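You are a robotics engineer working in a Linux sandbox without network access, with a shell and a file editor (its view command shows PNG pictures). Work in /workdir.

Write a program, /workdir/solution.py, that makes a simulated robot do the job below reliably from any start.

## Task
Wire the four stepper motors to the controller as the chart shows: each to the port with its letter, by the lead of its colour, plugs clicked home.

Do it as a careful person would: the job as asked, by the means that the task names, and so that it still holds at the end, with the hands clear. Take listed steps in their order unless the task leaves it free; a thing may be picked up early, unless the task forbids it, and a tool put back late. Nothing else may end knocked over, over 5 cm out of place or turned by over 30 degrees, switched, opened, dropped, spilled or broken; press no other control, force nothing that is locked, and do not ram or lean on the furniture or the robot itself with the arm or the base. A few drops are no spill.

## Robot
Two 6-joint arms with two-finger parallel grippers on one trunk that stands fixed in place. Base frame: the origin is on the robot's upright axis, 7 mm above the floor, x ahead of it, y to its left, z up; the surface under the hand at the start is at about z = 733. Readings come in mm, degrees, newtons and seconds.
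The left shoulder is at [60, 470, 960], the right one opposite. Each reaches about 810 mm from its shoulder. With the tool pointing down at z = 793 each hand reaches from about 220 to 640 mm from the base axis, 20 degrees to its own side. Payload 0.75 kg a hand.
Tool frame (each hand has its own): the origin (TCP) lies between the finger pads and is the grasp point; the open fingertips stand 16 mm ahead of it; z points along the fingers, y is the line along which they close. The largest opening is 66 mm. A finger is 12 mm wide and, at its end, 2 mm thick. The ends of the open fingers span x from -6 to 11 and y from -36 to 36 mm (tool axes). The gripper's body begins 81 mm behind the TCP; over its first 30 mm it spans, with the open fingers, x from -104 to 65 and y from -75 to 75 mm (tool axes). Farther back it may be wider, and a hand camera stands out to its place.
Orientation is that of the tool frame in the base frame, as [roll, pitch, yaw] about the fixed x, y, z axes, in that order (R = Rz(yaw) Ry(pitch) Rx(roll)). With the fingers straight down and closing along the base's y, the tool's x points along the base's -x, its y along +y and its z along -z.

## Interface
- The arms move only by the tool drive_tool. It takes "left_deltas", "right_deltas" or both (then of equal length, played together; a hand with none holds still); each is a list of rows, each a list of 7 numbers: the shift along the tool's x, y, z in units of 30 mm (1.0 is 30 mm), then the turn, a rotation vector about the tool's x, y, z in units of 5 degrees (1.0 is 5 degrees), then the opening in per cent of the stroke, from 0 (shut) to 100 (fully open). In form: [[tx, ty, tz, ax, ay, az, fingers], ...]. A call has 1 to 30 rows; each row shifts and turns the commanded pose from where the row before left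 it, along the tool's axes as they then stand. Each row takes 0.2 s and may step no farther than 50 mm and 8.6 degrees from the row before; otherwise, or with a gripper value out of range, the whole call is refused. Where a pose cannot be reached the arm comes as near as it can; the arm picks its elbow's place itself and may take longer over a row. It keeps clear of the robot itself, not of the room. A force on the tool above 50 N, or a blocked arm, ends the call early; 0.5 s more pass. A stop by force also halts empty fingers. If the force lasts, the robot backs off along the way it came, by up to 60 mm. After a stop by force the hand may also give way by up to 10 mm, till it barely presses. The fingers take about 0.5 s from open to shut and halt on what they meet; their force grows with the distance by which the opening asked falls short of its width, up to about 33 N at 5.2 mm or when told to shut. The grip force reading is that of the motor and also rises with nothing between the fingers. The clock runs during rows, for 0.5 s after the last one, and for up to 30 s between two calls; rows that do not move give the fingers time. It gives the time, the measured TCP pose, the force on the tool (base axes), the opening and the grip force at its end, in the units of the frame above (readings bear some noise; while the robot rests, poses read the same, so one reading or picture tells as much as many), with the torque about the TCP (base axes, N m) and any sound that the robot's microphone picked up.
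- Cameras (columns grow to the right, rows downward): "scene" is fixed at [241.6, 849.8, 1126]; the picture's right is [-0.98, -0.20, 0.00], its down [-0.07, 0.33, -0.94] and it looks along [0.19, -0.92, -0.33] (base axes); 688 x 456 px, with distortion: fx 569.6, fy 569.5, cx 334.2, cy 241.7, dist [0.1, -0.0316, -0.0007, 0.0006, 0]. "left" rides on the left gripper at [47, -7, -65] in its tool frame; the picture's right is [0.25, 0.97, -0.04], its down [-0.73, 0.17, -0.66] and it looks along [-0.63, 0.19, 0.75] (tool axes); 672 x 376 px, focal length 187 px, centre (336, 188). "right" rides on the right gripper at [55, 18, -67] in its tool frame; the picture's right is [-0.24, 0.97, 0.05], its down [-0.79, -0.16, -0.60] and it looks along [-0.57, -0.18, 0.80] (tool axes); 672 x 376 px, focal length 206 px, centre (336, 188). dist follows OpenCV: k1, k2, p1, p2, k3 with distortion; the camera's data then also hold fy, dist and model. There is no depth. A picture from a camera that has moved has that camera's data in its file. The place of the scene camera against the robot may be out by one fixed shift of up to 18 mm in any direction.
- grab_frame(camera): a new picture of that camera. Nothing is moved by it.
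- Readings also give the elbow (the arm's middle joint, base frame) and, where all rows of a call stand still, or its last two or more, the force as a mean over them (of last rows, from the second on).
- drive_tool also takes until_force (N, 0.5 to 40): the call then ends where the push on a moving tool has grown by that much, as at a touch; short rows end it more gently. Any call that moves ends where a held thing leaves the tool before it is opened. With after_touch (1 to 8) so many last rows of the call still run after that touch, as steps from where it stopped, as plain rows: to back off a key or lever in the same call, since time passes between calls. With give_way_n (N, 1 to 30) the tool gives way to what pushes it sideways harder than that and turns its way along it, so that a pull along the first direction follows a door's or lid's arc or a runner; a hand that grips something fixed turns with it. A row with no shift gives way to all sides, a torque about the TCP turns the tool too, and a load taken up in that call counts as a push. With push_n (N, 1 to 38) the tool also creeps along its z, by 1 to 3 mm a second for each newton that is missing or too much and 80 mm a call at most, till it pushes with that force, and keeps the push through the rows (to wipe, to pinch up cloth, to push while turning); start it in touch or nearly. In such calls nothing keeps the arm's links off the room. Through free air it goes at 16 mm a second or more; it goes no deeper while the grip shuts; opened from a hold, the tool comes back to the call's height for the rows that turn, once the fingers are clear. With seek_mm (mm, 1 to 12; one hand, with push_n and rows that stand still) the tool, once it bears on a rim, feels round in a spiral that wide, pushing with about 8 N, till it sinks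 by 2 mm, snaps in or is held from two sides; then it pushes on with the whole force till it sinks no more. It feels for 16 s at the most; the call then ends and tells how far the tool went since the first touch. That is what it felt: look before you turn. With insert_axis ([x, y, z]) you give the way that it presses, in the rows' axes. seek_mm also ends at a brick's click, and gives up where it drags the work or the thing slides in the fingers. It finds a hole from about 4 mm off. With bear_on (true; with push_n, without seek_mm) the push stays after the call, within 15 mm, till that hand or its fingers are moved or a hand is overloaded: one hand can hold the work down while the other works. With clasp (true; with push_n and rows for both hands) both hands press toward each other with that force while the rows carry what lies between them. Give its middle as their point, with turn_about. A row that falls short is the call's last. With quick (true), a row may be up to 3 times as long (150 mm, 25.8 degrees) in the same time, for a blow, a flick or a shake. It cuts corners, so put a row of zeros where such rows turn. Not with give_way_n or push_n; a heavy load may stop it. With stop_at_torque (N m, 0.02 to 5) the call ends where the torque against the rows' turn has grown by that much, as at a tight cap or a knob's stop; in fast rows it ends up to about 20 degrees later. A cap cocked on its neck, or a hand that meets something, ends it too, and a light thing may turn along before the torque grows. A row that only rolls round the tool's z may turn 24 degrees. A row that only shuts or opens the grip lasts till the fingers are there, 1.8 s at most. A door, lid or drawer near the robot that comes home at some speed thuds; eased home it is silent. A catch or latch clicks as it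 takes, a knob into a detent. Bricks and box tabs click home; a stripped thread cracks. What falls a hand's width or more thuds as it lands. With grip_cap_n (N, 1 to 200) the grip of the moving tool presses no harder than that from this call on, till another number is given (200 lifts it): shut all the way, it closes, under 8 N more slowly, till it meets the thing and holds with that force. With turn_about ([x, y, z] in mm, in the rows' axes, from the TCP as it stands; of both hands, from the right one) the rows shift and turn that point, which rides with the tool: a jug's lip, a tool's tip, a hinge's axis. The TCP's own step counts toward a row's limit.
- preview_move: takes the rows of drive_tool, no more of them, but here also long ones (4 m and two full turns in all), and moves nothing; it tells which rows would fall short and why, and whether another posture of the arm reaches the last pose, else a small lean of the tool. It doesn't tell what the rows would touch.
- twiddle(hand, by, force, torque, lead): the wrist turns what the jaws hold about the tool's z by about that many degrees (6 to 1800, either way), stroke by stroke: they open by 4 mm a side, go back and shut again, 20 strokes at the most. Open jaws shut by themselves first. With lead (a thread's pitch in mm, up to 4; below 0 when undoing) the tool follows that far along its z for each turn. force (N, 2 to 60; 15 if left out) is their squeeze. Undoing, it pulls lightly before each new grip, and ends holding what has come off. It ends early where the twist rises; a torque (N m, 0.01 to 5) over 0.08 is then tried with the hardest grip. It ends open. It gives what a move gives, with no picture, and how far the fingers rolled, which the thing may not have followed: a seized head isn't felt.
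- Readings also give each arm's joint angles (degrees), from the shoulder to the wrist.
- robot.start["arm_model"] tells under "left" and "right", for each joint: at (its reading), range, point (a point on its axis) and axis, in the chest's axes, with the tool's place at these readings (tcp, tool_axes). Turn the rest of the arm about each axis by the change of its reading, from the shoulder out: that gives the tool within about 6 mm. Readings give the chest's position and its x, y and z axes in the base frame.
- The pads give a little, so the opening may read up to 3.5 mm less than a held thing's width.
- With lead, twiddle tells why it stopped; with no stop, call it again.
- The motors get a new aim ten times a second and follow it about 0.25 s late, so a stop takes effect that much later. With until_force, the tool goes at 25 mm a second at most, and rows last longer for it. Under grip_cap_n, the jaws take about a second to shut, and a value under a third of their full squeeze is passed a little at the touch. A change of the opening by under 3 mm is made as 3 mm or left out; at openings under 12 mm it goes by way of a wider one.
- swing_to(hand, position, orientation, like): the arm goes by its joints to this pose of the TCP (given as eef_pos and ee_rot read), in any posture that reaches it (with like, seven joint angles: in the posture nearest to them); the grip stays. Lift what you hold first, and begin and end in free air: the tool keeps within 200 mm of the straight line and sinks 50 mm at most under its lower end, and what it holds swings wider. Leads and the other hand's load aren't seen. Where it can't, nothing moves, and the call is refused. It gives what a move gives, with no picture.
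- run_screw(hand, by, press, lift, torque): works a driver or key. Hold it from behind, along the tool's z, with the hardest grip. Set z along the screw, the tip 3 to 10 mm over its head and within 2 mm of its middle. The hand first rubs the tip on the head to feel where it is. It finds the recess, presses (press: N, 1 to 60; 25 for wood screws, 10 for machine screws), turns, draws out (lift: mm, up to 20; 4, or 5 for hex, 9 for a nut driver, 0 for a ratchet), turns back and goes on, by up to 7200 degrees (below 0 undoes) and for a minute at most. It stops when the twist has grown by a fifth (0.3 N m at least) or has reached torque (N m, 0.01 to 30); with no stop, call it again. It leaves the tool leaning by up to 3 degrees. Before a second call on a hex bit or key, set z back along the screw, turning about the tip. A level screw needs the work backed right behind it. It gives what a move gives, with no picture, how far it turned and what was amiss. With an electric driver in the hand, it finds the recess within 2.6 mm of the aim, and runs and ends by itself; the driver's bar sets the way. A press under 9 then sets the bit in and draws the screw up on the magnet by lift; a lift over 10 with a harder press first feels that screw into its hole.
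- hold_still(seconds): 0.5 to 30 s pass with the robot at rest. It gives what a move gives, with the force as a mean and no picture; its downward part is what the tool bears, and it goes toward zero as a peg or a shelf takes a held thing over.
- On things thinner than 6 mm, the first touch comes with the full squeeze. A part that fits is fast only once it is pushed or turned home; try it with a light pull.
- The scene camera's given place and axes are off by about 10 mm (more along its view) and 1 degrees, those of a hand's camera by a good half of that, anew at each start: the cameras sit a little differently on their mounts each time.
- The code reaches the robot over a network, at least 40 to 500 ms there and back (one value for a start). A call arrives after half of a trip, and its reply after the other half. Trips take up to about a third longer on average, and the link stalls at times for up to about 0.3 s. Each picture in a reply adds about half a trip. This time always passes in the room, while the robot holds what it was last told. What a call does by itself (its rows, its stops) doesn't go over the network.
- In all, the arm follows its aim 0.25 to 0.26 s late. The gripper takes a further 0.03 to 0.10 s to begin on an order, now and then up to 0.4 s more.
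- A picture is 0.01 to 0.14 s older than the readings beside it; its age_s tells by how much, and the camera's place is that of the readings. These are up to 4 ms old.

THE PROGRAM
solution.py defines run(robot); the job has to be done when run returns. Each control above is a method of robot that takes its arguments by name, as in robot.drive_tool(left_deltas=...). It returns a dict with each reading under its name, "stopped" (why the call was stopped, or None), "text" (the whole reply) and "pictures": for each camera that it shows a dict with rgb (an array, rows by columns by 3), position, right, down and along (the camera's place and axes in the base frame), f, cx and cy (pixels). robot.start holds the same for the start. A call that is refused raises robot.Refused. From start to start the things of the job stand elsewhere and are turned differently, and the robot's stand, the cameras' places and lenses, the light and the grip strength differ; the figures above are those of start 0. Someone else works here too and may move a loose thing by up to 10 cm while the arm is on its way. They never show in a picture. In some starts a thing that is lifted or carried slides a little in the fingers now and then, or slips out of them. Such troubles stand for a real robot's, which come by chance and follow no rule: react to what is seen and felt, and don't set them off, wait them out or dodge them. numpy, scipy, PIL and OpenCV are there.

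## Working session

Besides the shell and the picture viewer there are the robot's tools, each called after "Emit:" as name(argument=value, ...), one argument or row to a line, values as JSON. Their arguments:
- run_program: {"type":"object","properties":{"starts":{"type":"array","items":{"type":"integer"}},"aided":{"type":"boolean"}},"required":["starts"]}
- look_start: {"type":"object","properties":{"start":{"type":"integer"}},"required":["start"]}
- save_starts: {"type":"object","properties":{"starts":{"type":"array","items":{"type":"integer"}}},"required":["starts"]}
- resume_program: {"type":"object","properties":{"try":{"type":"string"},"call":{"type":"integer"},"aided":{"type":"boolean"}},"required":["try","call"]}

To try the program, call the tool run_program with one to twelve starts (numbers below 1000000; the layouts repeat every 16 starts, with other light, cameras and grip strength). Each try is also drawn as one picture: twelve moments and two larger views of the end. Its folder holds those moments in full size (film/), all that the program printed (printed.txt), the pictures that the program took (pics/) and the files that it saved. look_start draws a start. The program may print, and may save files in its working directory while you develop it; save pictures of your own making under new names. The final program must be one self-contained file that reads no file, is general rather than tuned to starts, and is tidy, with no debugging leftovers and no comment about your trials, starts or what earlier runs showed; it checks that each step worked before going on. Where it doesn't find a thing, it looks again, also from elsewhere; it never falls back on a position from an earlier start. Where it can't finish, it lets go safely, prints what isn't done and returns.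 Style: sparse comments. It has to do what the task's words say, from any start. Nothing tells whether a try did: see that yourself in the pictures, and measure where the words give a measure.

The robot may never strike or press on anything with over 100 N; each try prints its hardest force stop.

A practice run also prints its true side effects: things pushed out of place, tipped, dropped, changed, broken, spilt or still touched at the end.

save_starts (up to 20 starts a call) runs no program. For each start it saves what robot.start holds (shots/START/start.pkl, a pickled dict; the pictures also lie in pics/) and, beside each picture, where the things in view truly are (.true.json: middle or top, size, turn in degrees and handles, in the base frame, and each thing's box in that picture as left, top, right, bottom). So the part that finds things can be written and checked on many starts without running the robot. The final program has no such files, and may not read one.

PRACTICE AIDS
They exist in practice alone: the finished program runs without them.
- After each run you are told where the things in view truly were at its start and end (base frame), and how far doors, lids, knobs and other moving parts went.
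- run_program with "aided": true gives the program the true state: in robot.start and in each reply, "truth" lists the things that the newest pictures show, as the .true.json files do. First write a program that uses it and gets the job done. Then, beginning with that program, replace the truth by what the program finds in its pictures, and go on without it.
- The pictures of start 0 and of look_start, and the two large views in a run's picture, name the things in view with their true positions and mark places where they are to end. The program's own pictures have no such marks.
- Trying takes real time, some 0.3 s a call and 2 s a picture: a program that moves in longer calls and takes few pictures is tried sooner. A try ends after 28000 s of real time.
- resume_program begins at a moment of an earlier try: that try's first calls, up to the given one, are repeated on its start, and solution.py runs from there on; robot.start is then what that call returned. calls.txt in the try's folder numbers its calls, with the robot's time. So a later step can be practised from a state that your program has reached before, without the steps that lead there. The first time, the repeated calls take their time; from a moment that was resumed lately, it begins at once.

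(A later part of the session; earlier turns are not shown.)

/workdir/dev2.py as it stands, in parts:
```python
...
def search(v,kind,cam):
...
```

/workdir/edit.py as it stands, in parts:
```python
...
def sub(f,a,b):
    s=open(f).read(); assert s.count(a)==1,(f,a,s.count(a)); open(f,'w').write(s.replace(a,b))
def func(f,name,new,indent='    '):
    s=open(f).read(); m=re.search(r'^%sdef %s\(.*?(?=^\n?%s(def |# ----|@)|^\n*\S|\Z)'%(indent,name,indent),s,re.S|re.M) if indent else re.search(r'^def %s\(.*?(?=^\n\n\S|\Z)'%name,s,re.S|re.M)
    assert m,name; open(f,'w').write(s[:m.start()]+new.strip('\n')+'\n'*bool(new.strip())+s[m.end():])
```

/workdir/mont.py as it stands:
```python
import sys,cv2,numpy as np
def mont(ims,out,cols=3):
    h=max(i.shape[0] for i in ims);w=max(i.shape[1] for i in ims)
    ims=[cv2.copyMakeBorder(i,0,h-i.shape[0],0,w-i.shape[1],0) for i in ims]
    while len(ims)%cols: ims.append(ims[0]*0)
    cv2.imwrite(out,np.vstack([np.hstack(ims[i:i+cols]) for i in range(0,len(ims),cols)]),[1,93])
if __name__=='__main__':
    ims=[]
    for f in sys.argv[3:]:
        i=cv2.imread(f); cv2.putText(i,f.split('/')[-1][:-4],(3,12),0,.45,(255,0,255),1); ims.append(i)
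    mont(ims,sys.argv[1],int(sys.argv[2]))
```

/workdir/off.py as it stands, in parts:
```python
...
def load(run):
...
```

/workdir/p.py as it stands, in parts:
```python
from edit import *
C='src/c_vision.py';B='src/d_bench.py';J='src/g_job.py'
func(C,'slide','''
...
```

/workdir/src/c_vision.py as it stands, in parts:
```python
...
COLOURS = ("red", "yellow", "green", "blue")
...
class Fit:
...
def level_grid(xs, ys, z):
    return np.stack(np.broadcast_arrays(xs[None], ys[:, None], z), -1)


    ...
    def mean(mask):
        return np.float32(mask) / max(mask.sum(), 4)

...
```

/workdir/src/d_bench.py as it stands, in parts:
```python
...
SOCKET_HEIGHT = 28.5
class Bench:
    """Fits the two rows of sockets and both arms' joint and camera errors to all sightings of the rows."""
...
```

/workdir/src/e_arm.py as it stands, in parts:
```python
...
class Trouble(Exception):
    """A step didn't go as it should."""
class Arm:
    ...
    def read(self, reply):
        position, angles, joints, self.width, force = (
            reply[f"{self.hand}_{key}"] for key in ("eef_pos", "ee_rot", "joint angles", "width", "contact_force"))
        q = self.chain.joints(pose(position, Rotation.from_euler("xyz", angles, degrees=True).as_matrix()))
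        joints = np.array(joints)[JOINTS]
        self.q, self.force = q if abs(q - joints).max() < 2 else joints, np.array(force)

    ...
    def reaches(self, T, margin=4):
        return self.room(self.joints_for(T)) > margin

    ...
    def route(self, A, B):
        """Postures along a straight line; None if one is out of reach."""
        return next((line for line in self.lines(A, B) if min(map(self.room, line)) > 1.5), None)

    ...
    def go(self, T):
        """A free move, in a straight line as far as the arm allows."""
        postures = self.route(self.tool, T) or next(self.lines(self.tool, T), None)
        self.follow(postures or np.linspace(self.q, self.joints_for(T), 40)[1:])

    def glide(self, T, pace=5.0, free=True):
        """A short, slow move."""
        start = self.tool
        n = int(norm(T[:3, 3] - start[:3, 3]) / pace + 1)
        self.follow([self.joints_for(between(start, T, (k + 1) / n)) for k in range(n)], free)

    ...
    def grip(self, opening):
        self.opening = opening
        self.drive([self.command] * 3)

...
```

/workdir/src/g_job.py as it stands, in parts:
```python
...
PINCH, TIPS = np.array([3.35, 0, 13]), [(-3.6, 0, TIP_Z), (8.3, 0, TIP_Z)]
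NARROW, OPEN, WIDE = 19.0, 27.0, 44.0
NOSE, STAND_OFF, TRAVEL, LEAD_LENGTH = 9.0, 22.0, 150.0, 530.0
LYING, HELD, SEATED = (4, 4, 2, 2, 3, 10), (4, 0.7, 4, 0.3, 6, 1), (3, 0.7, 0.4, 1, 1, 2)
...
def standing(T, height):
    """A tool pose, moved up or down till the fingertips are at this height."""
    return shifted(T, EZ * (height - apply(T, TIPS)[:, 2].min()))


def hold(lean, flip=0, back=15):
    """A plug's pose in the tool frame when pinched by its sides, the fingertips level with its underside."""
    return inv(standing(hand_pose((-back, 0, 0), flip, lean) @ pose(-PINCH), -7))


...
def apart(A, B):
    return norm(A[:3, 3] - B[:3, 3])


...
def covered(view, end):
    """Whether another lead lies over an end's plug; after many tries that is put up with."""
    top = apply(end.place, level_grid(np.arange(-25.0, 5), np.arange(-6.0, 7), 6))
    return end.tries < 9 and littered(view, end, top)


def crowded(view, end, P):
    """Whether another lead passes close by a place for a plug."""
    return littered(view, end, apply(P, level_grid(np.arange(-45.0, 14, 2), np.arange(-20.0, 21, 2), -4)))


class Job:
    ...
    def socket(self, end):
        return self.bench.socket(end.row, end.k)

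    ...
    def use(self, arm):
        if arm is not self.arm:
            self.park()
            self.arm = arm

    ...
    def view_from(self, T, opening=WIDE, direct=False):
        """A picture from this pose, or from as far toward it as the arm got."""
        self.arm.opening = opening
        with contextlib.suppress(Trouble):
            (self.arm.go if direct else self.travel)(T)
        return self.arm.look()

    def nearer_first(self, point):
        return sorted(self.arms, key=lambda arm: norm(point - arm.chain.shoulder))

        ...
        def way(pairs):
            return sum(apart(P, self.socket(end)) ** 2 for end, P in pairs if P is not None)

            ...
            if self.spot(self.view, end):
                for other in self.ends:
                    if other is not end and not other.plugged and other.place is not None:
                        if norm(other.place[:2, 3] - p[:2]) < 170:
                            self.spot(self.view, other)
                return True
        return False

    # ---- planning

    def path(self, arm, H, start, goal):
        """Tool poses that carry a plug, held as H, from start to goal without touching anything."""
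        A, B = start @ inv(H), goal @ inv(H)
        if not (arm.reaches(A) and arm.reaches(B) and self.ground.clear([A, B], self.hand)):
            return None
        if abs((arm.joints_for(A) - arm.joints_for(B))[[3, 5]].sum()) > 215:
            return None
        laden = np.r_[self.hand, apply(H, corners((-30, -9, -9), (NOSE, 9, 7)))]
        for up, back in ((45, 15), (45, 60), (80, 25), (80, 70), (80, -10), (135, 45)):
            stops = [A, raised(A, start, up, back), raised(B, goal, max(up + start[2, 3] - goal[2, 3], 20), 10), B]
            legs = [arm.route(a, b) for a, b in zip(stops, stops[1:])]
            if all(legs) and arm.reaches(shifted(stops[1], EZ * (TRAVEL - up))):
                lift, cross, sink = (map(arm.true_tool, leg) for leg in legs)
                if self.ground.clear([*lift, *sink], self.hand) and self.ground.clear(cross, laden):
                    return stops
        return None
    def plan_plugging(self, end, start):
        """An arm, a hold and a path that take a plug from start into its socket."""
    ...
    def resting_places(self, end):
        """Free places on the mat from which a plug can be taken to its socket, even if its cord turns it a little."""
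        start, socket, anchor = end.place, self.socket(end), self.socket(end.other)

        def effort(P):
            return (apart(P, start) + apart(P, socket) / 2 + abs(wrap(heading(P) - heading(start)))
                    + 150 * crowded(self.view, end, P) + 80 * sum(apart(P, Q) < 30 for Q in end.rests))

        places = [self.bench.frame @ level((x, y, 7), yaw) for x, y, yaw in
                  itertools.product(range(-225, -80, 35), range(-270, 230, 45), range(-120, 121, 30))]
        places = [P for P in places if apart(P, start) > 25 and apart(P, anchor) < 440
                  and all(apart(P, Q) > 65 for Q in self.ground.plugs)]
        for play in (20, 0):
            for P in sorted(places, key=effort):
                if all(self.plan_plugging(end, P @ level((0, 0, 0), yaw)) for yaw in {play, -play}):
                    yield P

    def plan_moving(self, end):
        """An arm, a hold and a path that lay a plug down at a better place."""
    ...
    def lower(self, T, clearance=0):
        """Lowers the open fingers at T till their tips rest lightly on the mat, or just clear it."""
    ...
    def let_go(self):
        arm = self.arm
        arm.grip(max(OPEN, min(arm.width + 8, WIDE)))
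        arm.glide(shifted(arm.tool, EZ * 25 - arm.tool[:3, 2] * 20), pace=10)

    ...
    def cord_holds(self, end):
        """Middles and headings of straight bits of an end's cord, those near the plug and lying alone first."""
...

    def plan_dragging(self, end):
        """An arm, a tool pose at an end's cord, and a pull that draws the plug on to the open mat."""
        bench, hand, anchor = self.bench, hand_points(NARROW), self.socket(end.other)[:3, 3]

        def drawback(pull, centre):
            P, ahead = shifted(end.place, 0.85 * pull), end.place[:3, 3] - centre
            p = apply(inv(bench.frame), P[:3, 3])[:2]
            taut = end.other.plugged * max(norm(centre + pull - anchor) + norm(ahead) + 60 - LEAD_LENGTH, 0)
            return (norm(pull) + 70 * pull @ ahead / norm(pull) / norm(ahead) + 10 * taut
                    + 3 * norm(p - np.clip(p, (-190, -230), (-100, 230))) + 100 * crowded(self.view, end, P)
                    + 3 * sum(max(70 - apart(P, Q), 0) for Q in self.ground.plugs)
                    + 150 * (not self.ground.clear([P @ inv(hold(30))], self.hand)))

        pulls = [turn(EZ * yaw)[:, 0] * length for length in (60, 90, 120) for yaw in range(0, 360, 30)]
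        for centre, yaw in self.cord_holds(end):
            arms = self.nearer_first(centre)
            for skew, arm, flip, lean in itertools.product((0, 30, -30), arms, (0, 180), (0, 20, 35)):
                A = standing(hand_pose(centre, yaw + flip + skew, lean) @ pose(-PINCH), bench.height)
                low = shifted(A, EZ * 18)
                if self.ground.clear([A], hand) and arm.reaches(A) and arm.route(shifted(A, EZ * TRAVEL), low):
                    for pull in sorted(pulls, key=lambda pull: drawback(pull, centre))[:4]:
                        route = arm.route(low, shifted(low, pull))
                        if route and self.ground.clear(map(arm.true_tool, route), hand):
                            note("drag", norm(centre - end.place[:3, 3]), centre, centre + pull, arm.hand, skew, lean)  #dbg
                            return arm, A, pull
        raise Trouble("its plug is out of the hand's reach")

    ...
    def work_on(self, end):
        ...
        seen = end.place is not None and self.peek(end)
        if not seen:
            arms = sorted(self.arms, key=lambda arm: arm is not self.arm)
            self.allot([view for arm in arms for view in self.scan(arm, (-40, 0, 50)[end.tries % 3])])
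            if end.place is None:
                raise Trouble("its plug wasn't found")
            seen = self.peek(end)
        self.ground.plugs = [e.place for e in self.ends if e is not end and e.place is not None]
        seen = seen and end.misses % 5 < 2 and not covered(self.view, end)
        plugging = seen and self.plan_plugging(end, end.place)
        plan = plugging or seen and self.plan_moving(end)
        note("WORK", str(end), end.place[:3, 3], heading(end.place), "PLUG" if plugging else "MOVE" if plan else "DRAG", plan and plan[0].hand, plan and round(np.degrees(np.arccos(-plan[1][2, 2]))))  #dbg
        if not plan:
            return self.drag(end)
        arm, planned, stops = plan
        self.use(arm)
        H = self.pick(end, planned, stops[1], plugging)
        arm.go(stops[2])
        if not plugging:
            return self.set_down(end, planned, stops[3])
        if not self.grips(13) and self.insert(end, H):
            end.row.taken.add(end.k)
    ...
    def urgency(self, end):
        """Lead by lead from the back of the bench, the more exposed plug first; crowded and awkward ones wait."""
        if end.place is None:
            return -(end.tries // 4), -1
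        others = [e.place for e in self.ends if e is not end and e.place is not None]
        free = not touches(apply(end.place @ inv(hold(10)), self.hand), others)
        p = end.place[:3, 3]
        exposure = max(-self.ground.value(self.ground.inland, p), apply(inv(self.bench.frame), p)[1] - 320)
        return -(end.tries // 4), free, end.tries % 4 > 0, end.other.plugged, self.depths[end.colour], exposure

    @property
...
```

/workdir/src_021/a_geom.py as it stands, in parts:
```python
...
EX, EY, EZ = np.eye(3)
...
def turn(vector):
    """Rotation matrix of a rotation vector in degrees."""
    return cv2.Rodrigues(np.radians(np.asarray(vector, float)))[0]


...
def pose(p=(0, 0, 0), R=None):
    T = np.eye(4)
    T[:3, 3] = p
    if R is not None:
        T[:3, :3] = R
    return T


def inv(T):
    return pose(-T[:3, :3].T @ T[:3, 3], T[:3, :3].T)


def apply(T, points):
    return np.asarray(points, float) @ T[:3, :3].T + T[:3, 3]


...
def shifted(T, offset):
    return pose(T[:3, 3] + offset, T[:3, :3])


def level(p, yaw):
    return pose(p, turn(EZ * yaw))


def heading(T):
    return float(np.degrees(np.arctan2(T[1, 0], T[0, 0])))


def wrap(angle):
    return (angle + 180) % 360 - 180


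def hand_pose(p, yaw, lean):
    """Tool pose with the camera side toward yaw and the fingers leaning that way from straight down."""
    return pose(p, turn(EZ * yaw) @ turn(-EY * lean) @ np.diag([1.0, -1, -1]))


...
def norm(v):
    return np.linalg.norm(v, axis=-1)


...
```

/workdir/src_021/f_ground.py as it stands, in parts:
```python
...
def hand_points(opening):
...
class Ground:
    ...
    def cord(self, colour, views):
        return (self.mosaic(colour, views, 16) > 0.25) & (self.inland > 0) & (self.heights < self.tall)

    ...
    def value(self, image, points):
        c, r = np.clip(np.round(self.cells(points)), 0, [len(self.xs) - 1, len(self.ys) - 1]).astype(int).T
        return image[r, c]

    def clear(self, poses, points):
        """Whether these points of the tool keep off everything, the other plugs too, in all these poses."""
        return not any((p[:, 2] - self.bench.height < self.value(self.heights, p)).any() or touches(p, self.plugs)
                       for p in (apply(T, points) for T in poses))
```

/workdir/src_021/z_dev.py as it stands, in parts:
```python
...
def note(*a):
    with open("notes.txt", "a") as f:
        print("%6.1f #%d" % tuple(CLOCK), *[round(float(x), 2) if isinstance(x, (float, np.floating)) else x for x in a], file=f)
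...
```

View /workdir/v/m.jpg

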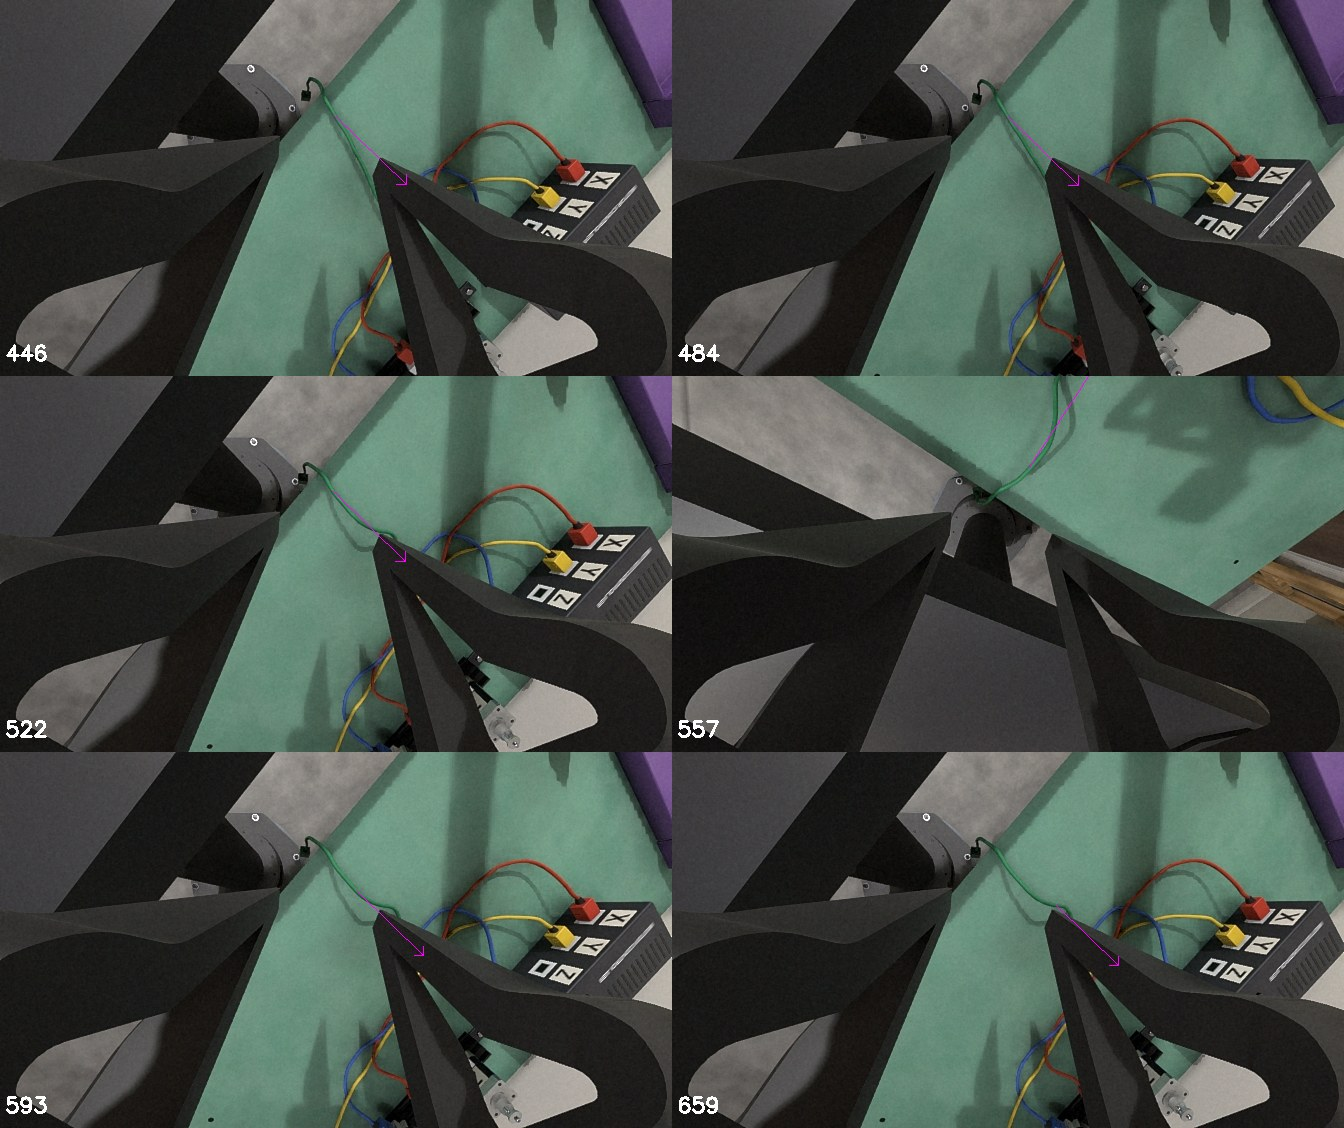

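```bash
cd /workdir && cat > t40.py <<'E'
from off import *
import os
for run in sys.argv[1:]:
    if not os.path.exists(run+'/log.pkl'): continue
    L=pickle.load(open(run+'/log.pkl','rb')); notes=open(run+'/notes.txt').read()
    b=Bench(); b.x=L['views'][-1]['x'].copy()
    m=re.search(r'edges (\S+) (\S+)',notes)
    if not m: continue
    fr,ri=float(m[1]),float(m[2])
    for col in COLOURS:
        w=re.search(r'#(\d+) WORK %s'%col,notes); g=re.search(r'#(\d+) GAP %s lead to \w of the (\w+)'%col,notes)
        if not(w and g): continue
        def at(n):
            mv=[m for m in L['moves'] if m['n']<=n and sum(t['name'].startswith(col) for t in m['truth'])==2]
            if not mv: return None
            return [(apply(inv(b.frame),t['centre']),t['yaw']+90) for t in mv[-1]['truth'] if t['name'].startswith(col)]
        A,B=at(int(w[1])),at(int(g[1]))
        if not A: continue
        k=int(np.argmin([p[2] for p,_ in B]))
        acts=re.findall(r'WORK %s lead to \w of the (\w).*?(PLUG|MOVE|DRAG)'%col,notes[:g.start()])
        p,q=A[k][0],B[k][0]; o=A[1-k][0]
        print(run[5:],col[:3],'first',g[2][:3],'(%3d,%4d)'%(o[0]-fr,o[1]),'far front %3d right %3d yaw %4d -> front %3d right %3d z %4d yaw %4d  d=(%d,%d)'%(p[0]-fr,p[1]-ri,wrap(A[k][1]),q[0]-fr,q[1]-ri,q[2],wrap(B[k][1]),q[0]-p[0],q[1]-p[1]),' '.join(a+c[0] for a,c in acts))
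E
python3 t40.py runs/018* runs/020* runs/021* runs/022* | sort -k9,9n -t' ' | awk '{print}' | python3 -c "
import sys,re
L=sys.stdin.readlines(); L.sort(key=lambda l:int(re.search(r'far front +(-?\d+)',l)[1])); print(''.join(L))"
```

```text
020_start24 gre first con ( 24, 261) far front  15 right 135 yaw  -94 -> front   4 right  99 z    8 yaw -103  d=(-10,-36) cP
018_start8 gre first mot ( 15,-210) far front  23 right 608 yaw  111 -> front   5 right 687 z    7 yaw  117  d=(-18,78) mD mM mP
022_start40 gre first mot ( 15,-210) far front  24 right 608 yaw  108 -> front -38 right 431 z -174 yaw  128  d=(-63,-176) mM mP
020_start15 gre first con ( 27, 228) far front  27 right 102 yaw -106 -> front  27 right  95 z    9 yaw -114  d=(0,-7) cP
022_start34 gre first con (111, 301) far front  37 right 158 yaw -104 -> front  36 right 125 z    6 yaw  -96  d=(0,-33) cP
021_start18 gre first con (111, 300) far front  38 right 156 yaw -104 -> front  38 right 124 z    4 yaw  -97  d=(0,-32) cP
020_start18 gre first con (108, 300) far front  43 right 160 yaw -104 -> front  43 right 132 z    0 yaw  -96  d=(0,-27) cP
020_start16 yel first mot (107,-299) far front  44 right 537 yaw   89 -> front  47 right 500 z    6 yaw   97  d=(2,-37) mP
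021_start16 yel first mot (107,-299) far front  45 right 536 yaw   89 -> front  47 right 503 z    7 yaw   98  d=(2,-33) mP
021_start10 gre first con ( 50, 284) far front  47 right 162 yaw -119 -> front  48 right 134 z   10 yaw -100  d=(0,-28) cP
022_start42 gre first con ( 52, 290) far front  47 right 163 yaw -116 -> front  48 right 121 z   10 yaw  -95  d=(0,-42) cP
020_start13 gre first mot ( 31,-303) far front  49 right 503 yaw   61 -> front  47 right 517 z    8 yaw   30  d=(-2,13) mP
021_start13 gre first mot ( 31,-304) far front  49 right 503 yaw   61 -> front  47 right 515 z    8 yaw   29  d=(-2,11) mP
022_start39 gre first mot ( 34,-234) far front  57 right 603 yaw   92 -> front  57 right 639 z    9 yaw   82  d=(0,35) mP
020_start14 gre first mot ( 82,-242) far front  58 right 581 yaw  109 -> front  24 right 673 z    7 yaw  102  d=(-33,92) mP
018_start7 gre first mot ( 34,-232) far front  59 right 602 yaw   86 -> front  60 right 627 z    9 yaw   76  d=(0,24) mP
022_start37 gre first con (118, 265) far front  70 right 151 yaw  -99 -> front  73 right 131 z    8 yaw  -78  d=(2,-20) cP
018_start5 gre first con (119, 266) far front  71 right 151 yaw  -99 -> front  75 right 124 z    7 yaw  -76  d=(3,-27) cP
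021_start21 gre first con (119, 266) far front  71 right 146 yaw  -97 -> front  74 right 123 z    8 yaw  -74  d=(2,-23) cP
022_start41 gre first mot ( 17,-210) far front  73 right 596 yaw   81 -> front  94 right 609 z    9 yaw -105  d=(21,13) mP
018_start9 gre first mot ( 18,-209) far front  74 right 599 yaw   84 -> front  39 right 633 z    7 yaw   70  d=(-34,34) mP
020_start22 gre first con ( 75, 267) far front  82 right 122 yaw  -80 -> front  82 right 119 z    9 yaw  -80  d=(0,-2) cP
022_start38 gre first con ( 78, 266) far front  84 right 130 yaw  -94 -> front  88 right 112 z   10 yaw  -82  d=(4,-17) cP
018_start6 gre first con ( 76, 269) far front  85 right 133 yaw  -88 -> front  87 right 124 z    9 yaw  -75  d=(1,-9) cP
018_start8 yel first con (138, 245) far front  87 right 154 yaw -142 -> front  73 right 145 z    7 yaw -159  d=(-13,-9) cP
022_start37 yel first mot (105,-263) far front  87 right 551 yaw  114 -> front  93 right 520 z    8 yaw   99  d=(6,-30) mP
018_start5 yel first mot (101,-268) far front  88 right 548 yaw  113 -> front 100 right 531 z    7 yaw  108  d=(11,-16) mP
020_start14 blu first mot (217,-238) far front  88 right 577 yaw   91 -> front  87 right 576 z    7 yaw  100  d=(-1,0) mP
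021_start21 yel first mot (102,-270) far front  88 right 550 yaw  114 -> front  95 right 520 z    8 yaw   98  d=(7,-29) mP
020_start24 yel first con (140, 246) far front  89 right 153 yaw -142 -> front  75 right 144 z    8 yaw -161  d=(-13,-9) cP
022_start40 yel first con (139, 244) far front  89 right 155 yaw -140 -> front  85 right 152 z    7 yaw -150  d=(-3,-3) cP
022_start39 yel first con ( 81, 207) far front  98 right 104 yaw -117 -> front  98 right 103 z    9 yaw -116  d=(0,0) cP
018_start7 yel first con ( 79, 221) far front  99 right  80 yaw  -98 -> front 101 right 109 z    9 yaw  -87  d=(2,28) cP
020_start13 yel first con ( 98, 259) far front 100 right 110 yaw  -95 -> front 101 right 109 z    8 yaw  -96  d=(0,0) cP
021_start10 yel first mot (107,-307) far front 101 right 538 yaw   91 -> front 101 right 522 z   10 yaw   98  d=(0,-15) mP
021_start13 yel first con ( 98, 258) far front 101 right 110 yaw  -95 -> front 101 right 109 z    8 yaw  -96  d=(0,0) cP
022_start42 yel first mot (107,-307) far front 101 right 539 yaw   91 -> front 100 right 521 z   10 yaw   98  d=(0,-17) mP
018_start11 yel first mot (122,-302) far front 103 right 538 yaw   90 -> front  97 right 515 z    8 yaw  100  d=(-5,-23) mP
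022_start43 yel first mot (115,-286) far front 110 right 552 yaw   94 -> front 108 right 518 z    9 yaw  103  d=(-2,-33) mP
020_start15 blu first con ( 92, 309) far front 113 right 163 yaw -100 -> front 105 right  56 z    9 yaw  -95  d=(-7,-106) cP
021_start27 yel first mot (122,-296) far front 113 right 553 yaw   96 -> front 111 right 527 z    7 yaw  102  d=(-1,-25) mP
020_start14 yel first con (152, 265) far front 121 right 124 yaw  -94 -> front 121 right 124 z    7 yaw  -94  d=(0,0) cP
020_start13 blu first con (211, 228) far front 124 right 108 yaw -130 -> front 125 right  95 z    8 yaw -151  d=(1,-12) cP
021_start13 blu first con (211, 228) far front 124 right 108 yaw -131 -> front 124 right  95 z    8 yaw -149  d=(0,-13) cP
022_start43 gre first con ( 74, 275) far front 131 right 142 yaw  -82 -> front 137 right 118 z    9 yaw  -76  d=(6,-23) cP
020_start18 blu first mot ( 55,-286) far front 132 right 555 yaw   75 -> front 126 right 559 z    0 yaw   74  d=(-5,4) mP mP mP
018_start11 gre first con ( 74, 275) far front 133 right 140 yaw  -82 -> front 142 right 113 z    8 yaw  -68  d=(8,-27) cP
022_start34 blu first mot ( 48,-284) far front 133 right 552 yaw   75 -> front 134 right 572 z    6 yaw   71  d=(1,20) mP
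021_start18 blu first mot ( 50,-286) far front 134 right 550 yaw   75 -> front 133 right 570 z    4 yaw   72  d=(0,20) mP
021_start27 gre first con ( 75, 276) far front 136 right 143 yaw  -82 -> front 143 right 120 z    7 yaw  -72  d=(6,-22) cP
021_start18 yel first con ( 62, 222) far front 142 right  85 yaw  -68 -> front 139 right  97 z    4 yaw  -73  d=(-2,11) cP
022_start34 yel first con ( 62, 226) far front 142 right  93 yaw  -66 -> front 141 right  99 z    6 yaw  -71  d=(0,5) cP
021_start10 red first con (199, 230) far front 144 right 100 yaw -108 -> front 154 right 113 z   10 yaw  -96  d=(9,12) cP
022_start42 red first con (198, 231) far front 144 right 100 yaw -107 -> front 154 right 118 z   10 yaw  -96  d=(9,17) cP
020_start18 yel first con ( 62, 218) far front 145 right  98 yaw  -56 -> front 139 right 113 z    0 yaw  -71  d=(-5,14) cP
020_start15 red first con (176, 219) far front 146 right 122 yaw -137 -> front 154 right 134 z    9 yaw  -98  d=(8,12) cP
021_start16 gre first mot (  2,-190) far front 149 right 622 yaw   98 -> front 163 right 673 z    7 yaw   71  d=(13,51) mM mP
020_start16 gre first mot (  2,-191) far front 164 right 623 yaw   87 -> front 179 right 670 z    6 yaw   67  d=(14,47) mM mP
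018_start8 red first con ( 99, 245) far front 167 right 107 yaw  -82 -> front 149 right 145 z    7 yaw  -88  d=(-17,37) cP
022_start37 blu first con (167, 309) far front 167 right 175 yaw -107 -> front 166 right 172 z    8 yaw -113  d=(-1,-2) cP
020_start24 red first con (103, 242) far front 169 right 102 yaw  -87 -> front 155 right 142 z    8 yaw  -88  d=(-14,39) cP
022_start43 blu first mot (169,-304) far front 170 right 487 yaw  158 -> front 163 right 498 z    9 yaw  160  d=(-6,10) mP
018_start11 blu first mot (222,-291) far front 171 right 487 yaw  157 -> front 171 right 487 z    8 yaw  157  d=(0,0) mP
021_start27 blu first mot (212,-306) far front 172 right 494 yaw  155 -> front 172 right 494 z    7 yaw  155  d=(0,0) mP
020_start16 blu first con (252, 274) far front 176 right 171 yaw -138 -> front 186 right  35 z    6 yaw -100  d=(9,-136) cD cD cP
021_start16 blu first con (252, 275) far front 176 right 163 yaw -129 -> front 194 right  69 z    7 yaw -100  d=(17,-93) cD cP
022_start41 yel first con (193, 280) far front 181 right 158 yaw -124 -> front 181 right 155 z    8 yaw -126  d=(0,-2) cP
018_start9 yel first con (192, 285) far front 182 right 159 yaw -122 -> front 183 right 155 z    7 yaw -124  d=(0,-3) cP
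021_start18 red first con (150, 248) far front 186 right 195 yaw -112 -> front 179 right 142 z    4 yaw -100  d=(-7,-52) cM cP
022_start34 red first con (150, 250) far front 186 right 198 yaw -112 -> front 177 right 148 z    6 yaw -102  d=(-9,-50) cM cP
020_start13 red first con (253, 237) far front 188 right 148 yaw  -88 -> front 179 right 130 z    8 yaw -123  d=(-9,-17) cM cP
021_start13 red first con (253, 236) far front 188 right 148 yaw  -88 -> front 179 right 129 z    8 yaw -122  d=(-9,-18) cM cP
020_start18 red first con (148, 249) far front 190 right 201 yaw -112 -> front 183 right 155 z    0 yaw  -95  d=(-7,-46) cM cM cP
018_start11 red first mot (260,-273) far front 191 right 522 yaw  141 -> front 211 right 585 z    8 yaw  113  d=(19,63) mM mP
021_start27 red first mot (260,-280) far front 192 right 527 yaw  142 -> front 259 right 602 z    7 yaw   93  d=(66,74) mM mP
022_start39 red first mot (300,-304) far front 193 right 488 yaw   70 -> front 193 right 488 z    9 yaw   70  d=(0,0) mP
022_start42 blu first con (127, 236) far front 198 right  95 yaw  -70 -> front 200 right  82 z   10 yaw  -77  d=(2,-13) cP
018_start9 blu first mot (138,-280) far front 202 right 548 yaw   97 -> front 202 right 550 z    7 yaw   99  d=(0,2) mP
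021_start10 blu first con (128, 236) far front 202 right  99 yaw  -65 -> front 205 right  90 z   10 yaw  -74  d=(2,-9) cP
021_start21 blu first con (158, 338) far front 202 right 208 yaw  -94 -> front 231 right 108 z    8 yaw  -93  d=(28,-99) cP
018_start7 red first mot (297,-286) far front 203 right 550 yaw  101 -> front 210 right 651 z    9 yaw  101  d=(7,100) mM mP
022_start40 red first con (100, 241) far front 203 right 103 yaw -102 -> front 207 right 109 z    7 yaw  -96  d=(3,6) cP
020_start22 red first mot (181,-278) far front 211 right 545 yaw  101 -> front 221 right 558 z    9 yaw   86  d=(9,12) mP
022_start41 blu first mot (138,-279) far front 216 right 531 yaw   92 -> front 217 right 533 z    8 yaw   96  d=(0,2) mP
018_start6 red first mot (183,-278) far front 220 right 532 yaw  110 -> front 221 right 532 z    9 yaw  112  d=(0,0) mP
022_start38 red first mot (182,-276) far front 225 right 557 yaw   88 -> front 229 right 577 z   10 yaw   89  d=(4,20) mP
022_start39 blu first con (253, 310) far front 230 right 162 yaw  -91 -> front 231 right 154 z    9 yaw -100  d=(0,-8) cP
018_start7 blu first con (254, 310) far front 231 right 163 yaw  -91 -> front 256 right  83 z    9 yaw  -83  d=(25,-79) cP
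020_start22 yel first con (175, 230) far front 231 right 113 yaw  -47 -> front 213 right  99 z    9 yaw  -69  d=(-17,-13) cM cP
018_start6 yel first con (173, 257) far front 233 right 146 yaw  -44 -> front 234 right 141 z    9 yaw  -45  d=(1,-4) cP
021_start16 red first con (192, 251) far front 234 right 131 yaw -107 -> front 242 right 127 z    7 yaw  -86  d=(7,-3) cM cP
018_start8 blu first con (196, 301) far front 241 right 175 yaw  -76 -> front 283 right  51 z    7 yaw  -76  d=(41,-123) cP
022_start40 blu first con (200, 290) far front 242 right 172 yaw  -75 -> front 257 right  85 z    7 yaw -102  d=(15,-86) cP
020_start24 blu first con (197, 302) far front 244 right 178 yaw  -71 -> front 283 right  80 z    8 yaw  -75  d=(39,-97) cP
020_start14 red first con (228, 201) far front 245 right  85 yaw -109 -> front 246 right 115 z    7 yaw  -83  d=(1,29) cP
018_start5 blu first con (167, 307) far front 247 right 180 yaw  -88 -> front 261 right 133 z    7 yaw  -45  d=(13,-46) cP
020_start16 red first con (167, 204) far front 247 right 104 yaw -110 -> front 250 right 132 z    6 yaw  -70  d=(2,27) cP
022_start41 red first con (238, 264) far front 248 right 134 yaw -142 -> front 250 right 131 z    8 yaw -106  d=(2,-2) cD cP
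018_start9 red first con (239, 265) far front 249 right 135 yaw -140 -> front 253 right 129 z    7 yaw -103  d=(3,-5) cD cP
022_start38 yel first con (174, 258) far front 255 right 141 yaw  -55 -> front 255 right 141 z   10 yaw  -55  d=(0,0) cP
021_start21 red first mot (299,-279) far front 258 right 544 yaw   76 -> front 269 right 631 z    8 yaw   71  d=(11,86) mM mM mD mP
022_start43 red first con (192, 173) far front 263 right  89 yaw  -79 -> front 188 right 196 z    9 yaw -113  d=(-74,107) mD mM mM mD cP
020_start15 yel first con (182, 310) far front 266 right 178 yaw  -99 -> front 278 right 146 z    9 yaw  -89  d=(11,-31) cP
018_start6 blu first mot (211,-275) far front 291 right 550 yaw   79 -> front 290 right 579 z    9 yaw   91  d=(-1,28) mM mP
020_start22 blu first mot (210,-275) far front 291 right 550 yaw   79 -> front 286 right 588 z    9 yaw   93  d=(-5,37) mD mP
022_start38 blu first mot (212,-276) far front 293 right 549 yaw   79 -> front 290 right 588 z   10 yaw   88  d=(-3,38) mM mP
022_start37 red first con (266, 171) far front 297 right  67 yaw -103 -> front 282 right 137 z    8 yaw  -83  d=(-15,70) cP
018_start5 red first con (264, 183) far front 298 right  66 yaw -103 -> front 284 right 139 z    7 yaw  -83  d=(-14,72) mD mD mD mD cP
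```

```bash
cd /workdir && cp -r src src_022 && cat edit.py && grep -n "def level_grid" -A6 src/*.py && grep -n "    def at" -A16 src/c_vision.py && cat src/d_bench.py && cat build.py
```

```text
import re
def sub(f,a,b):
    s=open(f).read(); assert s.count(a)==1,(f,a,s.count(a)); open(f,'w').write(s.replace(a,b))
def func(f,name,new,indent='    '):
    s=open(f).read(); m=re.search(r'^%sdef %s\(.*?(?=^\n?%s(def |# ----|@)|^\n*\S|\Z)'%(indent,name,indent),s,re.S|re.M) if indent else re.search(r'^def %s\(.*?(?=^\n\n\S|\Z)'%name,s,re.S|re.M)
    assert m,name; open(f,'w').write(s[:m.start()]+new.strip('\n')+'\n'*bool(new.strip())+s[m.end():])
src/c_vision.py:435:def level_grid(xs, ys, z):
src/c_vision.py-436-    return np.stack(np.broadcast_arrays(xs[None], ys[:, None], z), -1)
src/c_vision.py-437-
src/c_vision.py-438-
src/c_vision.py-439-def plug_stencils(eye, yaw, size, mm, n):
src/c_vision.py-440-    """Weights for the colour map and the white map of a lying plug, as cast from eye on its mid plane."""
src/c_vision.py-441-    T = level((0, 0, 0), yaw) @ pose(EX * 13 * size)
58:    def at(self, name, points):
59-        """A map's values at a grid of points in the room."""
60-        return sample(self[name], self.pixels(apply(inv(self.cam), points)))
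61-
62-    def __getitem__(self, name):
63-        if name not in self.maps:
64-            self.maps[name] = np.asarray(self.make(name), np.float32)
65-        return self.maps[name]
66-
67-    def make(self, name):
68-        r, g, b = cv2.split(self.rgb)
69-        if name == "grey":
70-            return (r + g + b) / 3
71-        if name == "pale":
72-            return np.minimum(np.minimum(r, g), b)
73-        if name == "clear":
74-            mask = np.ones(r.shape, np.uint8)

# ---------------------------------------------------------------- the bench, and the arms' errors against it

ROWS = (Controller(), Motors())
ARM_SPREAD = np.r_[2, 1, 1, 3, 3, 3, 1e-3, 0.05, 0.05, 0.2, 0.2, 0.5, 6, 6, 8, 0.6, 0.6, 0.6]
SOCKET_HEIGHT = 28.5


class Bench:
    """Fits the two rows of sockets and both arms' joint and camera errors to all sightings of the rows."""

    def __init__(self):
        n = len(ARM_SPREAD)
        self.of_arm = {hand: np.arange(n) + k * n for k, hand in enumerate(HANDS)}
        self.of_row = {row: np.arange(5) + 2 * n + 5 * k for k, row in enumerate(ROWS)}
        self.mean = np.r_[np.zeros(2 * n), [0, 0, 0, 0, 0.96] * 2]
        self.spread = np.r_[ARM_SPREAD, ARM_SPREAD, [1e3, 1e3, 1e3, 30, 0.05] * 2]
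        self.x = self.mean.copy()
        self.terms, self.seen = [], set()

    def row_pose(self, row):
        x = self.x[self.of_row[row]]
        return level(x[:3], x[3])

    def socket(self, row, k):
        return self.row_pose(row) @ pose(row.port(k, self.x[self.of_row[row][4]]))

    @property
    def size(self):
        return np.mean([self.x[self.of_row[row][4]] for row in ROWS])

    @property
    def frame(self):
        """Midway between the rows, on the bench top."""
        return between(*map(self.row_pose, ROWS), 0.5) @ pose(-EZ * SOCKET_HEIGHT)

    @property
    def height(self):
        return self.frame[2, 3]

    def on_mat(self, points):
        p = apply(inv(self.frame), points)
        return (p[..., 0] > -300) & (p[..., 0] < -10) & (abs(p[..., 1]) < 300)

    def expect(self, view, x):
        """A row's pose in a view's camera frame, and its size, for the arm's and the row's unknowns x."""
        error, place = x[:-5], x[-5:]
        cam = view.arm.true_tool(view.q, error) @ view.mount @ step(error[-6:])
        return inv(cam) @ level(place[:3], place[3]), place[4]

    def find(self, view, row):
        """A row's fit in a view; None unless it shows well."""
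        T, size, best = inv(view.cam) @ self.row_pose(row), self.x[self.of_row[row][4]], None
        spread = np.repeat([3, 0.7, 0.01], (3, 3, 1))
        if self.seen >= {row, view.arm}:
            fits = (Fit([(view, row)], slide(view, row, T, size, reach), size, spread * (1 + reach / 3))
                    for reach in (0, 4, 10))
        else:
            fits = [search_row(view, row, size)]
        for fit in fits:
            note("sight", view.arm.hand, row.name, fit and (fit.count, round(fit.share, 2), unstep(inv(T) @ fit.T)))  #dbg
            if fit and fit.count > 50 and fit.share > (best.share if best else 0.72):
                best = fit
                if fit.share > 0.87:
                    break
        return best

    def sight(self, view, row):
        """Looks for a row in a view and learns from it."""
        fit, index = self.find(view, row), np.r_[self.of_arm[view.arm.hand], self.of_row[row]]
        if fit is None:
            return False
        if row not in self.seen:
            self.mean[index[-5:-2]] = self.x[index[-5:-2]] = (view.cam @ fit.T)[:3, 3]
        self.seen |= {row, view.arm}

        def misfit(x):
            T, size = self.expect(view, x)
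            return np.r_[unstep(inv(fit.T) @ T), size - fit.size]

        self.learn(index, misfit, fit.covariance + np.diag([0.5] * 3 + [0.2] * 3 + [0.006]) ** 2)
        return True

    def sight_fingers(self, views):
        """Learns how the camera sits on the hand."""
        mount, fit = views[0].mount, search_fingers(views)
        note("fingers", fit.count, fit.share, unstep(views[0].in_tool @ fit.T), unstep(inv(mount @ fit.T)))  #dbg
        if fit.share > 0.6:
            self.learn(self.of_arm[views[0].arm.hand][-6:], lambda x: unstep(inv(mount @ step(x) @ fit.T)),
                       fit.covariance[:6, :6] + np.diag([0.25] * 3 + [0.3] * 3) ** 2)
        for view in views:
            view.maps.clear()

    def learn(self, index, misfit, covariance):
        self.terms.append({"index": index, "misfit": misfit, "at": np.inf,
                           "whiten": np.linalg.inv(np.linalg.cholesky(covariance))})
        for n in range(5):
            normal, gradient = np.diag(self.spread ** -2.0), (self.x - self.mean) / self.spread ** 2
            for term in self.terms:
                i, x = term["index"], self.x[term["index"]]
                if np.abs(x - term["at"]).max() > 1.5:
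                    term["at"], term["slope"] = x, term["whiten"] @ jacobian(term["misfit"], x)[1]
                r, J = term["whiten"] @ term["misfit"](x), term["slope"]
                weight = 1 if n == 0 and term is self.terms[-1] else 1 / (1 + r @ r / 40)
                normal[np.ix_(i, i)] += weight * J.T @ J
                gradient[i] += weight * J.T @ r
            change = np.linalg.solve(normal, gradient)
            self.x = self.x - change
            if n and np.abs(change).max() < 0.05:
                break

import glob,sys,re
final='final' in sys.argv
files=sorted(glob.glob('/workdir/src/[a-y]_*.py'))+[a for a in sys.argv[1:] if a.endswith('.py')]
src=''.join(open(f).read() for f in files)
if final: src=''.join(l for l in src.splitlines(True) if not l.rstrip().endswith('#dbg'))
else: src+=open('/workdir/src/z_dev.py').read()
compile(src,'solution.py','exec'); open('/workdir/solution.py','w').write(src); print(len(src.splitlines()),'lines')
```

```bash
cd /workdir && python3 - <<'E'
from edit import *
f='src/g_job.py'
func(f,'plan_dragging','''
    def pulls(self, end, centre):
        """Straight pulls at a point of a cord that would draw its plug on to the open mat, the best first."""
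        anchor, ahead = self.socket(end.other)[:3, 3], end.place[:3, 3] - centre

        def drawback(pull):
            P = shifted(end.place, 0.85 * pull)
            p = apply(inv(self.bench.frame), P[:3, 3])[:2]
            taut = end.other.plugged * max(norm(centre + pull - anchor) + norm(ahead) + 60 - LEAD_LENGTH, 0)
            return (norm(pull) + 70 * pull @ ahead / norm(pull) / norm(ahead) + 10 * taut
                    + 3 * norm(p - np.clip(p, (-190, -230), (-100, 230))) + 100 * crowded(self.view, end, P)
                    + 3 * sum(max(70 - apart(P, Q), 0) for Q in self.ground.plugs)
                    + 150 * (not self.ground.clear([P @ inv(hold(30))], self.hand)))

        pulls = [turn(EZ * yaw)[:, 0] * length for length in (60, 90, 120) for yaw in range(0, 360, 30)]
        return [[pose(pull)] for pull in sorted(pulls, key=drawback)[:4]]

    def hauls(self, end, centre, yaw):
        """Moves of a point of a cord that lift its hanging plug over the edge and lay the cord along the rows."""
        anchor = self.socket(end.other) @ pose(-EZ * SOCKET_HEIGHT)
        p, side = apply(inv(anchor), centre), np.sign(self.socket(end)[1, 3] - anchor[1, 3])
        start, rest = level(centre, wrap(2 * yaw) / 2), level((-150, side * (norm(p) - 210), 2), -side * 90)
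        courses = [(level((-95, part * p[1], 190), 0), shifted(rest, EZ * 140), rest) for part in (0.5, 1, 0)]
        return [[anchor @ stop @ inv(start) for stop in course] for course in courses]

    def plan_dragging(self, end, hanging):
        """An arm, a tool pose at an end's cord, and the poses to take the cord through."""
        hand = hand_points(NARROW)
        for centre, yaw in self.cord_holds(end):
            arms, courses = self.nearer_first(centre), self.hauls(end, centre, yaw) if hanging else self.pulls(end, centre)
            for skew, arm, flip, lean in itertools.product((0, 30, -30), arms, (0, 180), (0, 20, 35)):
                A = standing(hand_pose(centre, yaw + flip + skew, lean) @ pose(-PINCH), self.bench.height)
                low = shifted(A, EZ * 18)
                if self.ground.clear([A], hand) and arm.reaches(A) and arm.route(shifted(A, EZ * TRAVEL), low):
                    for stops in ([move @ low for move in course] for course in courses):
                        legs = [arm.route(a, b) for a, b in zip([low, *stops], stops)]
                        if all(legs) and self.ground.clear(map(arm.true_tool, sum(legs, [])), hand):
                            note("drag", norm(centre - end.place[:3, 3]), centre, stops[-1][:3, 3], arm.hand, skew, lean, hanging)  #dbg
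                            return arm, A, stops
        raise Trouble("its plug is out of the hand's reach")

    def aim_at_cord(self, end, T):
        """Shifts a tool pose on to the cord as seen from right above, where an arch in it doesn't mislead."""
        view, across = self.view_from(shifted(T, EZ * 45)), np.arange(-22.0, 23)
        strip = apply(level(apply(T, PINCH), heading(T)), level_grid(np.arange(-4.0, 5), across, 0))
        hits = across[view.at(end.colour, strip).mean(1) > 0.3]
        note("cord hits", hits)  #dbg
        return T @ pose(EY * -hits[abs(hits - hits[abs(hits).argmin()]) < 6].mean()) if len(hits) else T
''')
func(f,'drag','''
    def drag(self, end, hanging):
        """Draws a plug out of a tight spot, or back on to the bench, by its cord."""
        arm, T, stops = self.plan_dragging(end, hanging)
        end.failures.append(apply(T, PINCH))
        self.use(arm)
        T = self.aim_at_cord(end, T)
        arm.opening = NARROW
        self.lower(T)
        arm.grip(0)
        note("cord width", arm.width)  #dbg
        if not 0.4 < arm.width < 4.5:
            raise Trouble("the fingers didn't get its cord alone")
        arm.go(shifted(T, EZ * 18))
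        for stop in (*stops, shifted(stops[-1], -EZ * 12)):
            arm.glide(stop, pace=10)
        end.place = None if hanging else shifted(end.place, 0.85 * (stop - T)[:3, 3] * (1, 1, 0))
        end.failures.pop()
        self.let_go()
''')
sub(f,'''        seen = seen and end.misses % 5 < 2 and not covered(self.view, end)
        plugging = seen and self.plan_plugging(end, end.place)
        plan = plugging or seen and self.plan_moving(end)
''','''        hanging = not seen and self.exposure(end) > -12 and end.other.plugged and apart(end.place, end.other.place) < 430
        seen = seen and end.misses % 5 < 2 and not covered(self.view, end)
        # Plugging one end in shoves the other along. If that lies at an edge as well, this one only makes way.
        plan = seen and not end.rests and self.exposure(end.other) > -BRINK and self.plan_moving(end)
        plugging = seen and not plan and self.plan_plugging(end, end.place)
        plan = plan or plugging or seen and self.plan_moving(end)
''')
sub(f,"return self.drag(end)","return self.drag(end, hanging)")
sub(f,"NOSE, STAND_OFF, TRAVEL, LEAD_LENGTH = 9.0, 22.0, 150.0, 530.0","NOSE, STAND_OFF, TRAVEL, LEAD_LENGTH, BRINK = 9.0, 22.0, 150.0, 530.0, 35.0")
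sub(f,'''        p = end.place[:3, 3]
        exposure = max(-self.ground.value(self.ground.inland, p), apply(inv(self.bench.frame), p)[1] - 320)
        return -(end.tries // 4), free, end.tries % 4 > 0, end.other.plugged, self.depths[end.colour], exposure
''','''        begun, exposure = any(e.tries % 4 or e.plugged for e in (end, end.other)), self.exposure(end)
        return -(end.tries // 4), free, begun, self.depths[end.colour], max(exposure, -BRINK), end.tries % 4, exposure
''')
sub(f,'''    # ---- planning

''','''    # ---- planning

    def exposure(self, end):
        """How far a plug is beyond the edge of the open mat; below zero on it."""
        if end.place is None or end.plugged:
            return -np.inf
        p = end.place[:3, 3]
        return max(-self.ground.value(self.ground.inland, p), apply(inv(self.bench.frame), p)[1] - 320)

''')
sub(f,'''        def effort(P):
            return (apart(P, start) + apart(P, socket) / 2 + abs(wrap(heading(P) - heading(start)))
''','''        def effort(P):
            shove = self.exposure(end.other) > -BRINK and max(apart(start, far) + 10 - apart(P, far), 0)
            return (apart(P, start) + apart(P, socket) / 2 + abs(wrap(heading(P) - heading(start))) + 4 * shove
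''')
sub(f,"start, socket, anchor = end.place, self.socket(end), self.socket(end.other)","start, far, socket, anchor = end.place, end.other.place, self.socket(end), self.socket(end.other)")
E
cat t25.py t32.py; python3 build.py
```

```text
from off import *
QUIET[0]=0
for run,ns in (('018_start5',[64,344]),('018_start6',[121,142,345]),('017_start1',[64,135]),('018_start8',[329,404])):
    jbv=offline_job('runs/'+run)
    for n in ns:
        QUIET[0]=1; j,b,V,e=job_at('runs/'+run,n,jbv); QUIET[0]=0; t=time.time(); print(run,n,end=' ')
        p=j.plan_plugging(e,e.place); m=j.plan_moving(e); print(bool(p),bool(m),round(time.time()-t,1),end=' ')
        try: j.plan_dragging(e)
        except Trouble as x: print(x)
bad=[]
for x in range(230,600,30):
    row=''
    for y in range(520,-460,-30):
        p=np.r_[x,y,b.height+TRAVEL]; arm=j.nearer_first(p)[0]
        n=sum(arm.reaches(level(p,arm.side*yaw)@hand_pose((-back,0,0),0,lean)) for back, lean in ((70, 25), (0, 5), (130, 45)) for yaw in (20, 75, -15, 120)); row+='%x'%n
    print(x,row)
from off import *
import off
for run in sys.argv[1:]:
    notes=open(run+'/notes.txt').read()
    if 'edges' not in notes: continue
    j,b,V=offline_job(run); ne=int(re.search(r'#(\d+) edges',notes)[1]); W=[v for v in V if v.n<=ne and v.cam[2,2]<-.3]
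    for r in ROWS: r.taken=set()
    j.ground=Ground(b,W); sc=[v for v in W if v.width<50 and v.arm.true_tool(v.q)[2,2]<-.8]
    for c,l in zip(COLOURS,'XYZE'):
        e=[End(c,r,l,o.index(l)) for r,o in zip(ROWS,('XYZE','ZXEY'))]; e[0].other,e[1].other=e[::-1]; j.ends+=e
    j.allot(sc)
    for edge,top in ((174,870),(186,897)):
      off.DECK_EDGE,off.DECK_TOP=edge,top; out=''; t=time.time()
      for e in j.ends:
        if e.place is None: out+=' NONE'; continue
        j.view=sc[0]; j.ground.plugs=[x.place for x in j.ends if x is not e and x.place is not None]
        p=j.plan_plugging(e,e.place); k=''
        if not p: p=j.plan_moving(e); k='M'
        if k: out+=' | '+e.colour[0]+'(%.0f,%.0f,%.0f)'%(*e.place[:2,3],heading(e.place))+(' %s%s%.0f'%(k,p[0].hand[0],np.degrees(np.arccos(-p[2][0][2,2]))) if p else ' DRAG')
      print(run[5:],edge,'%.1fs'%(time.time()-t),out)
1829 lines
```

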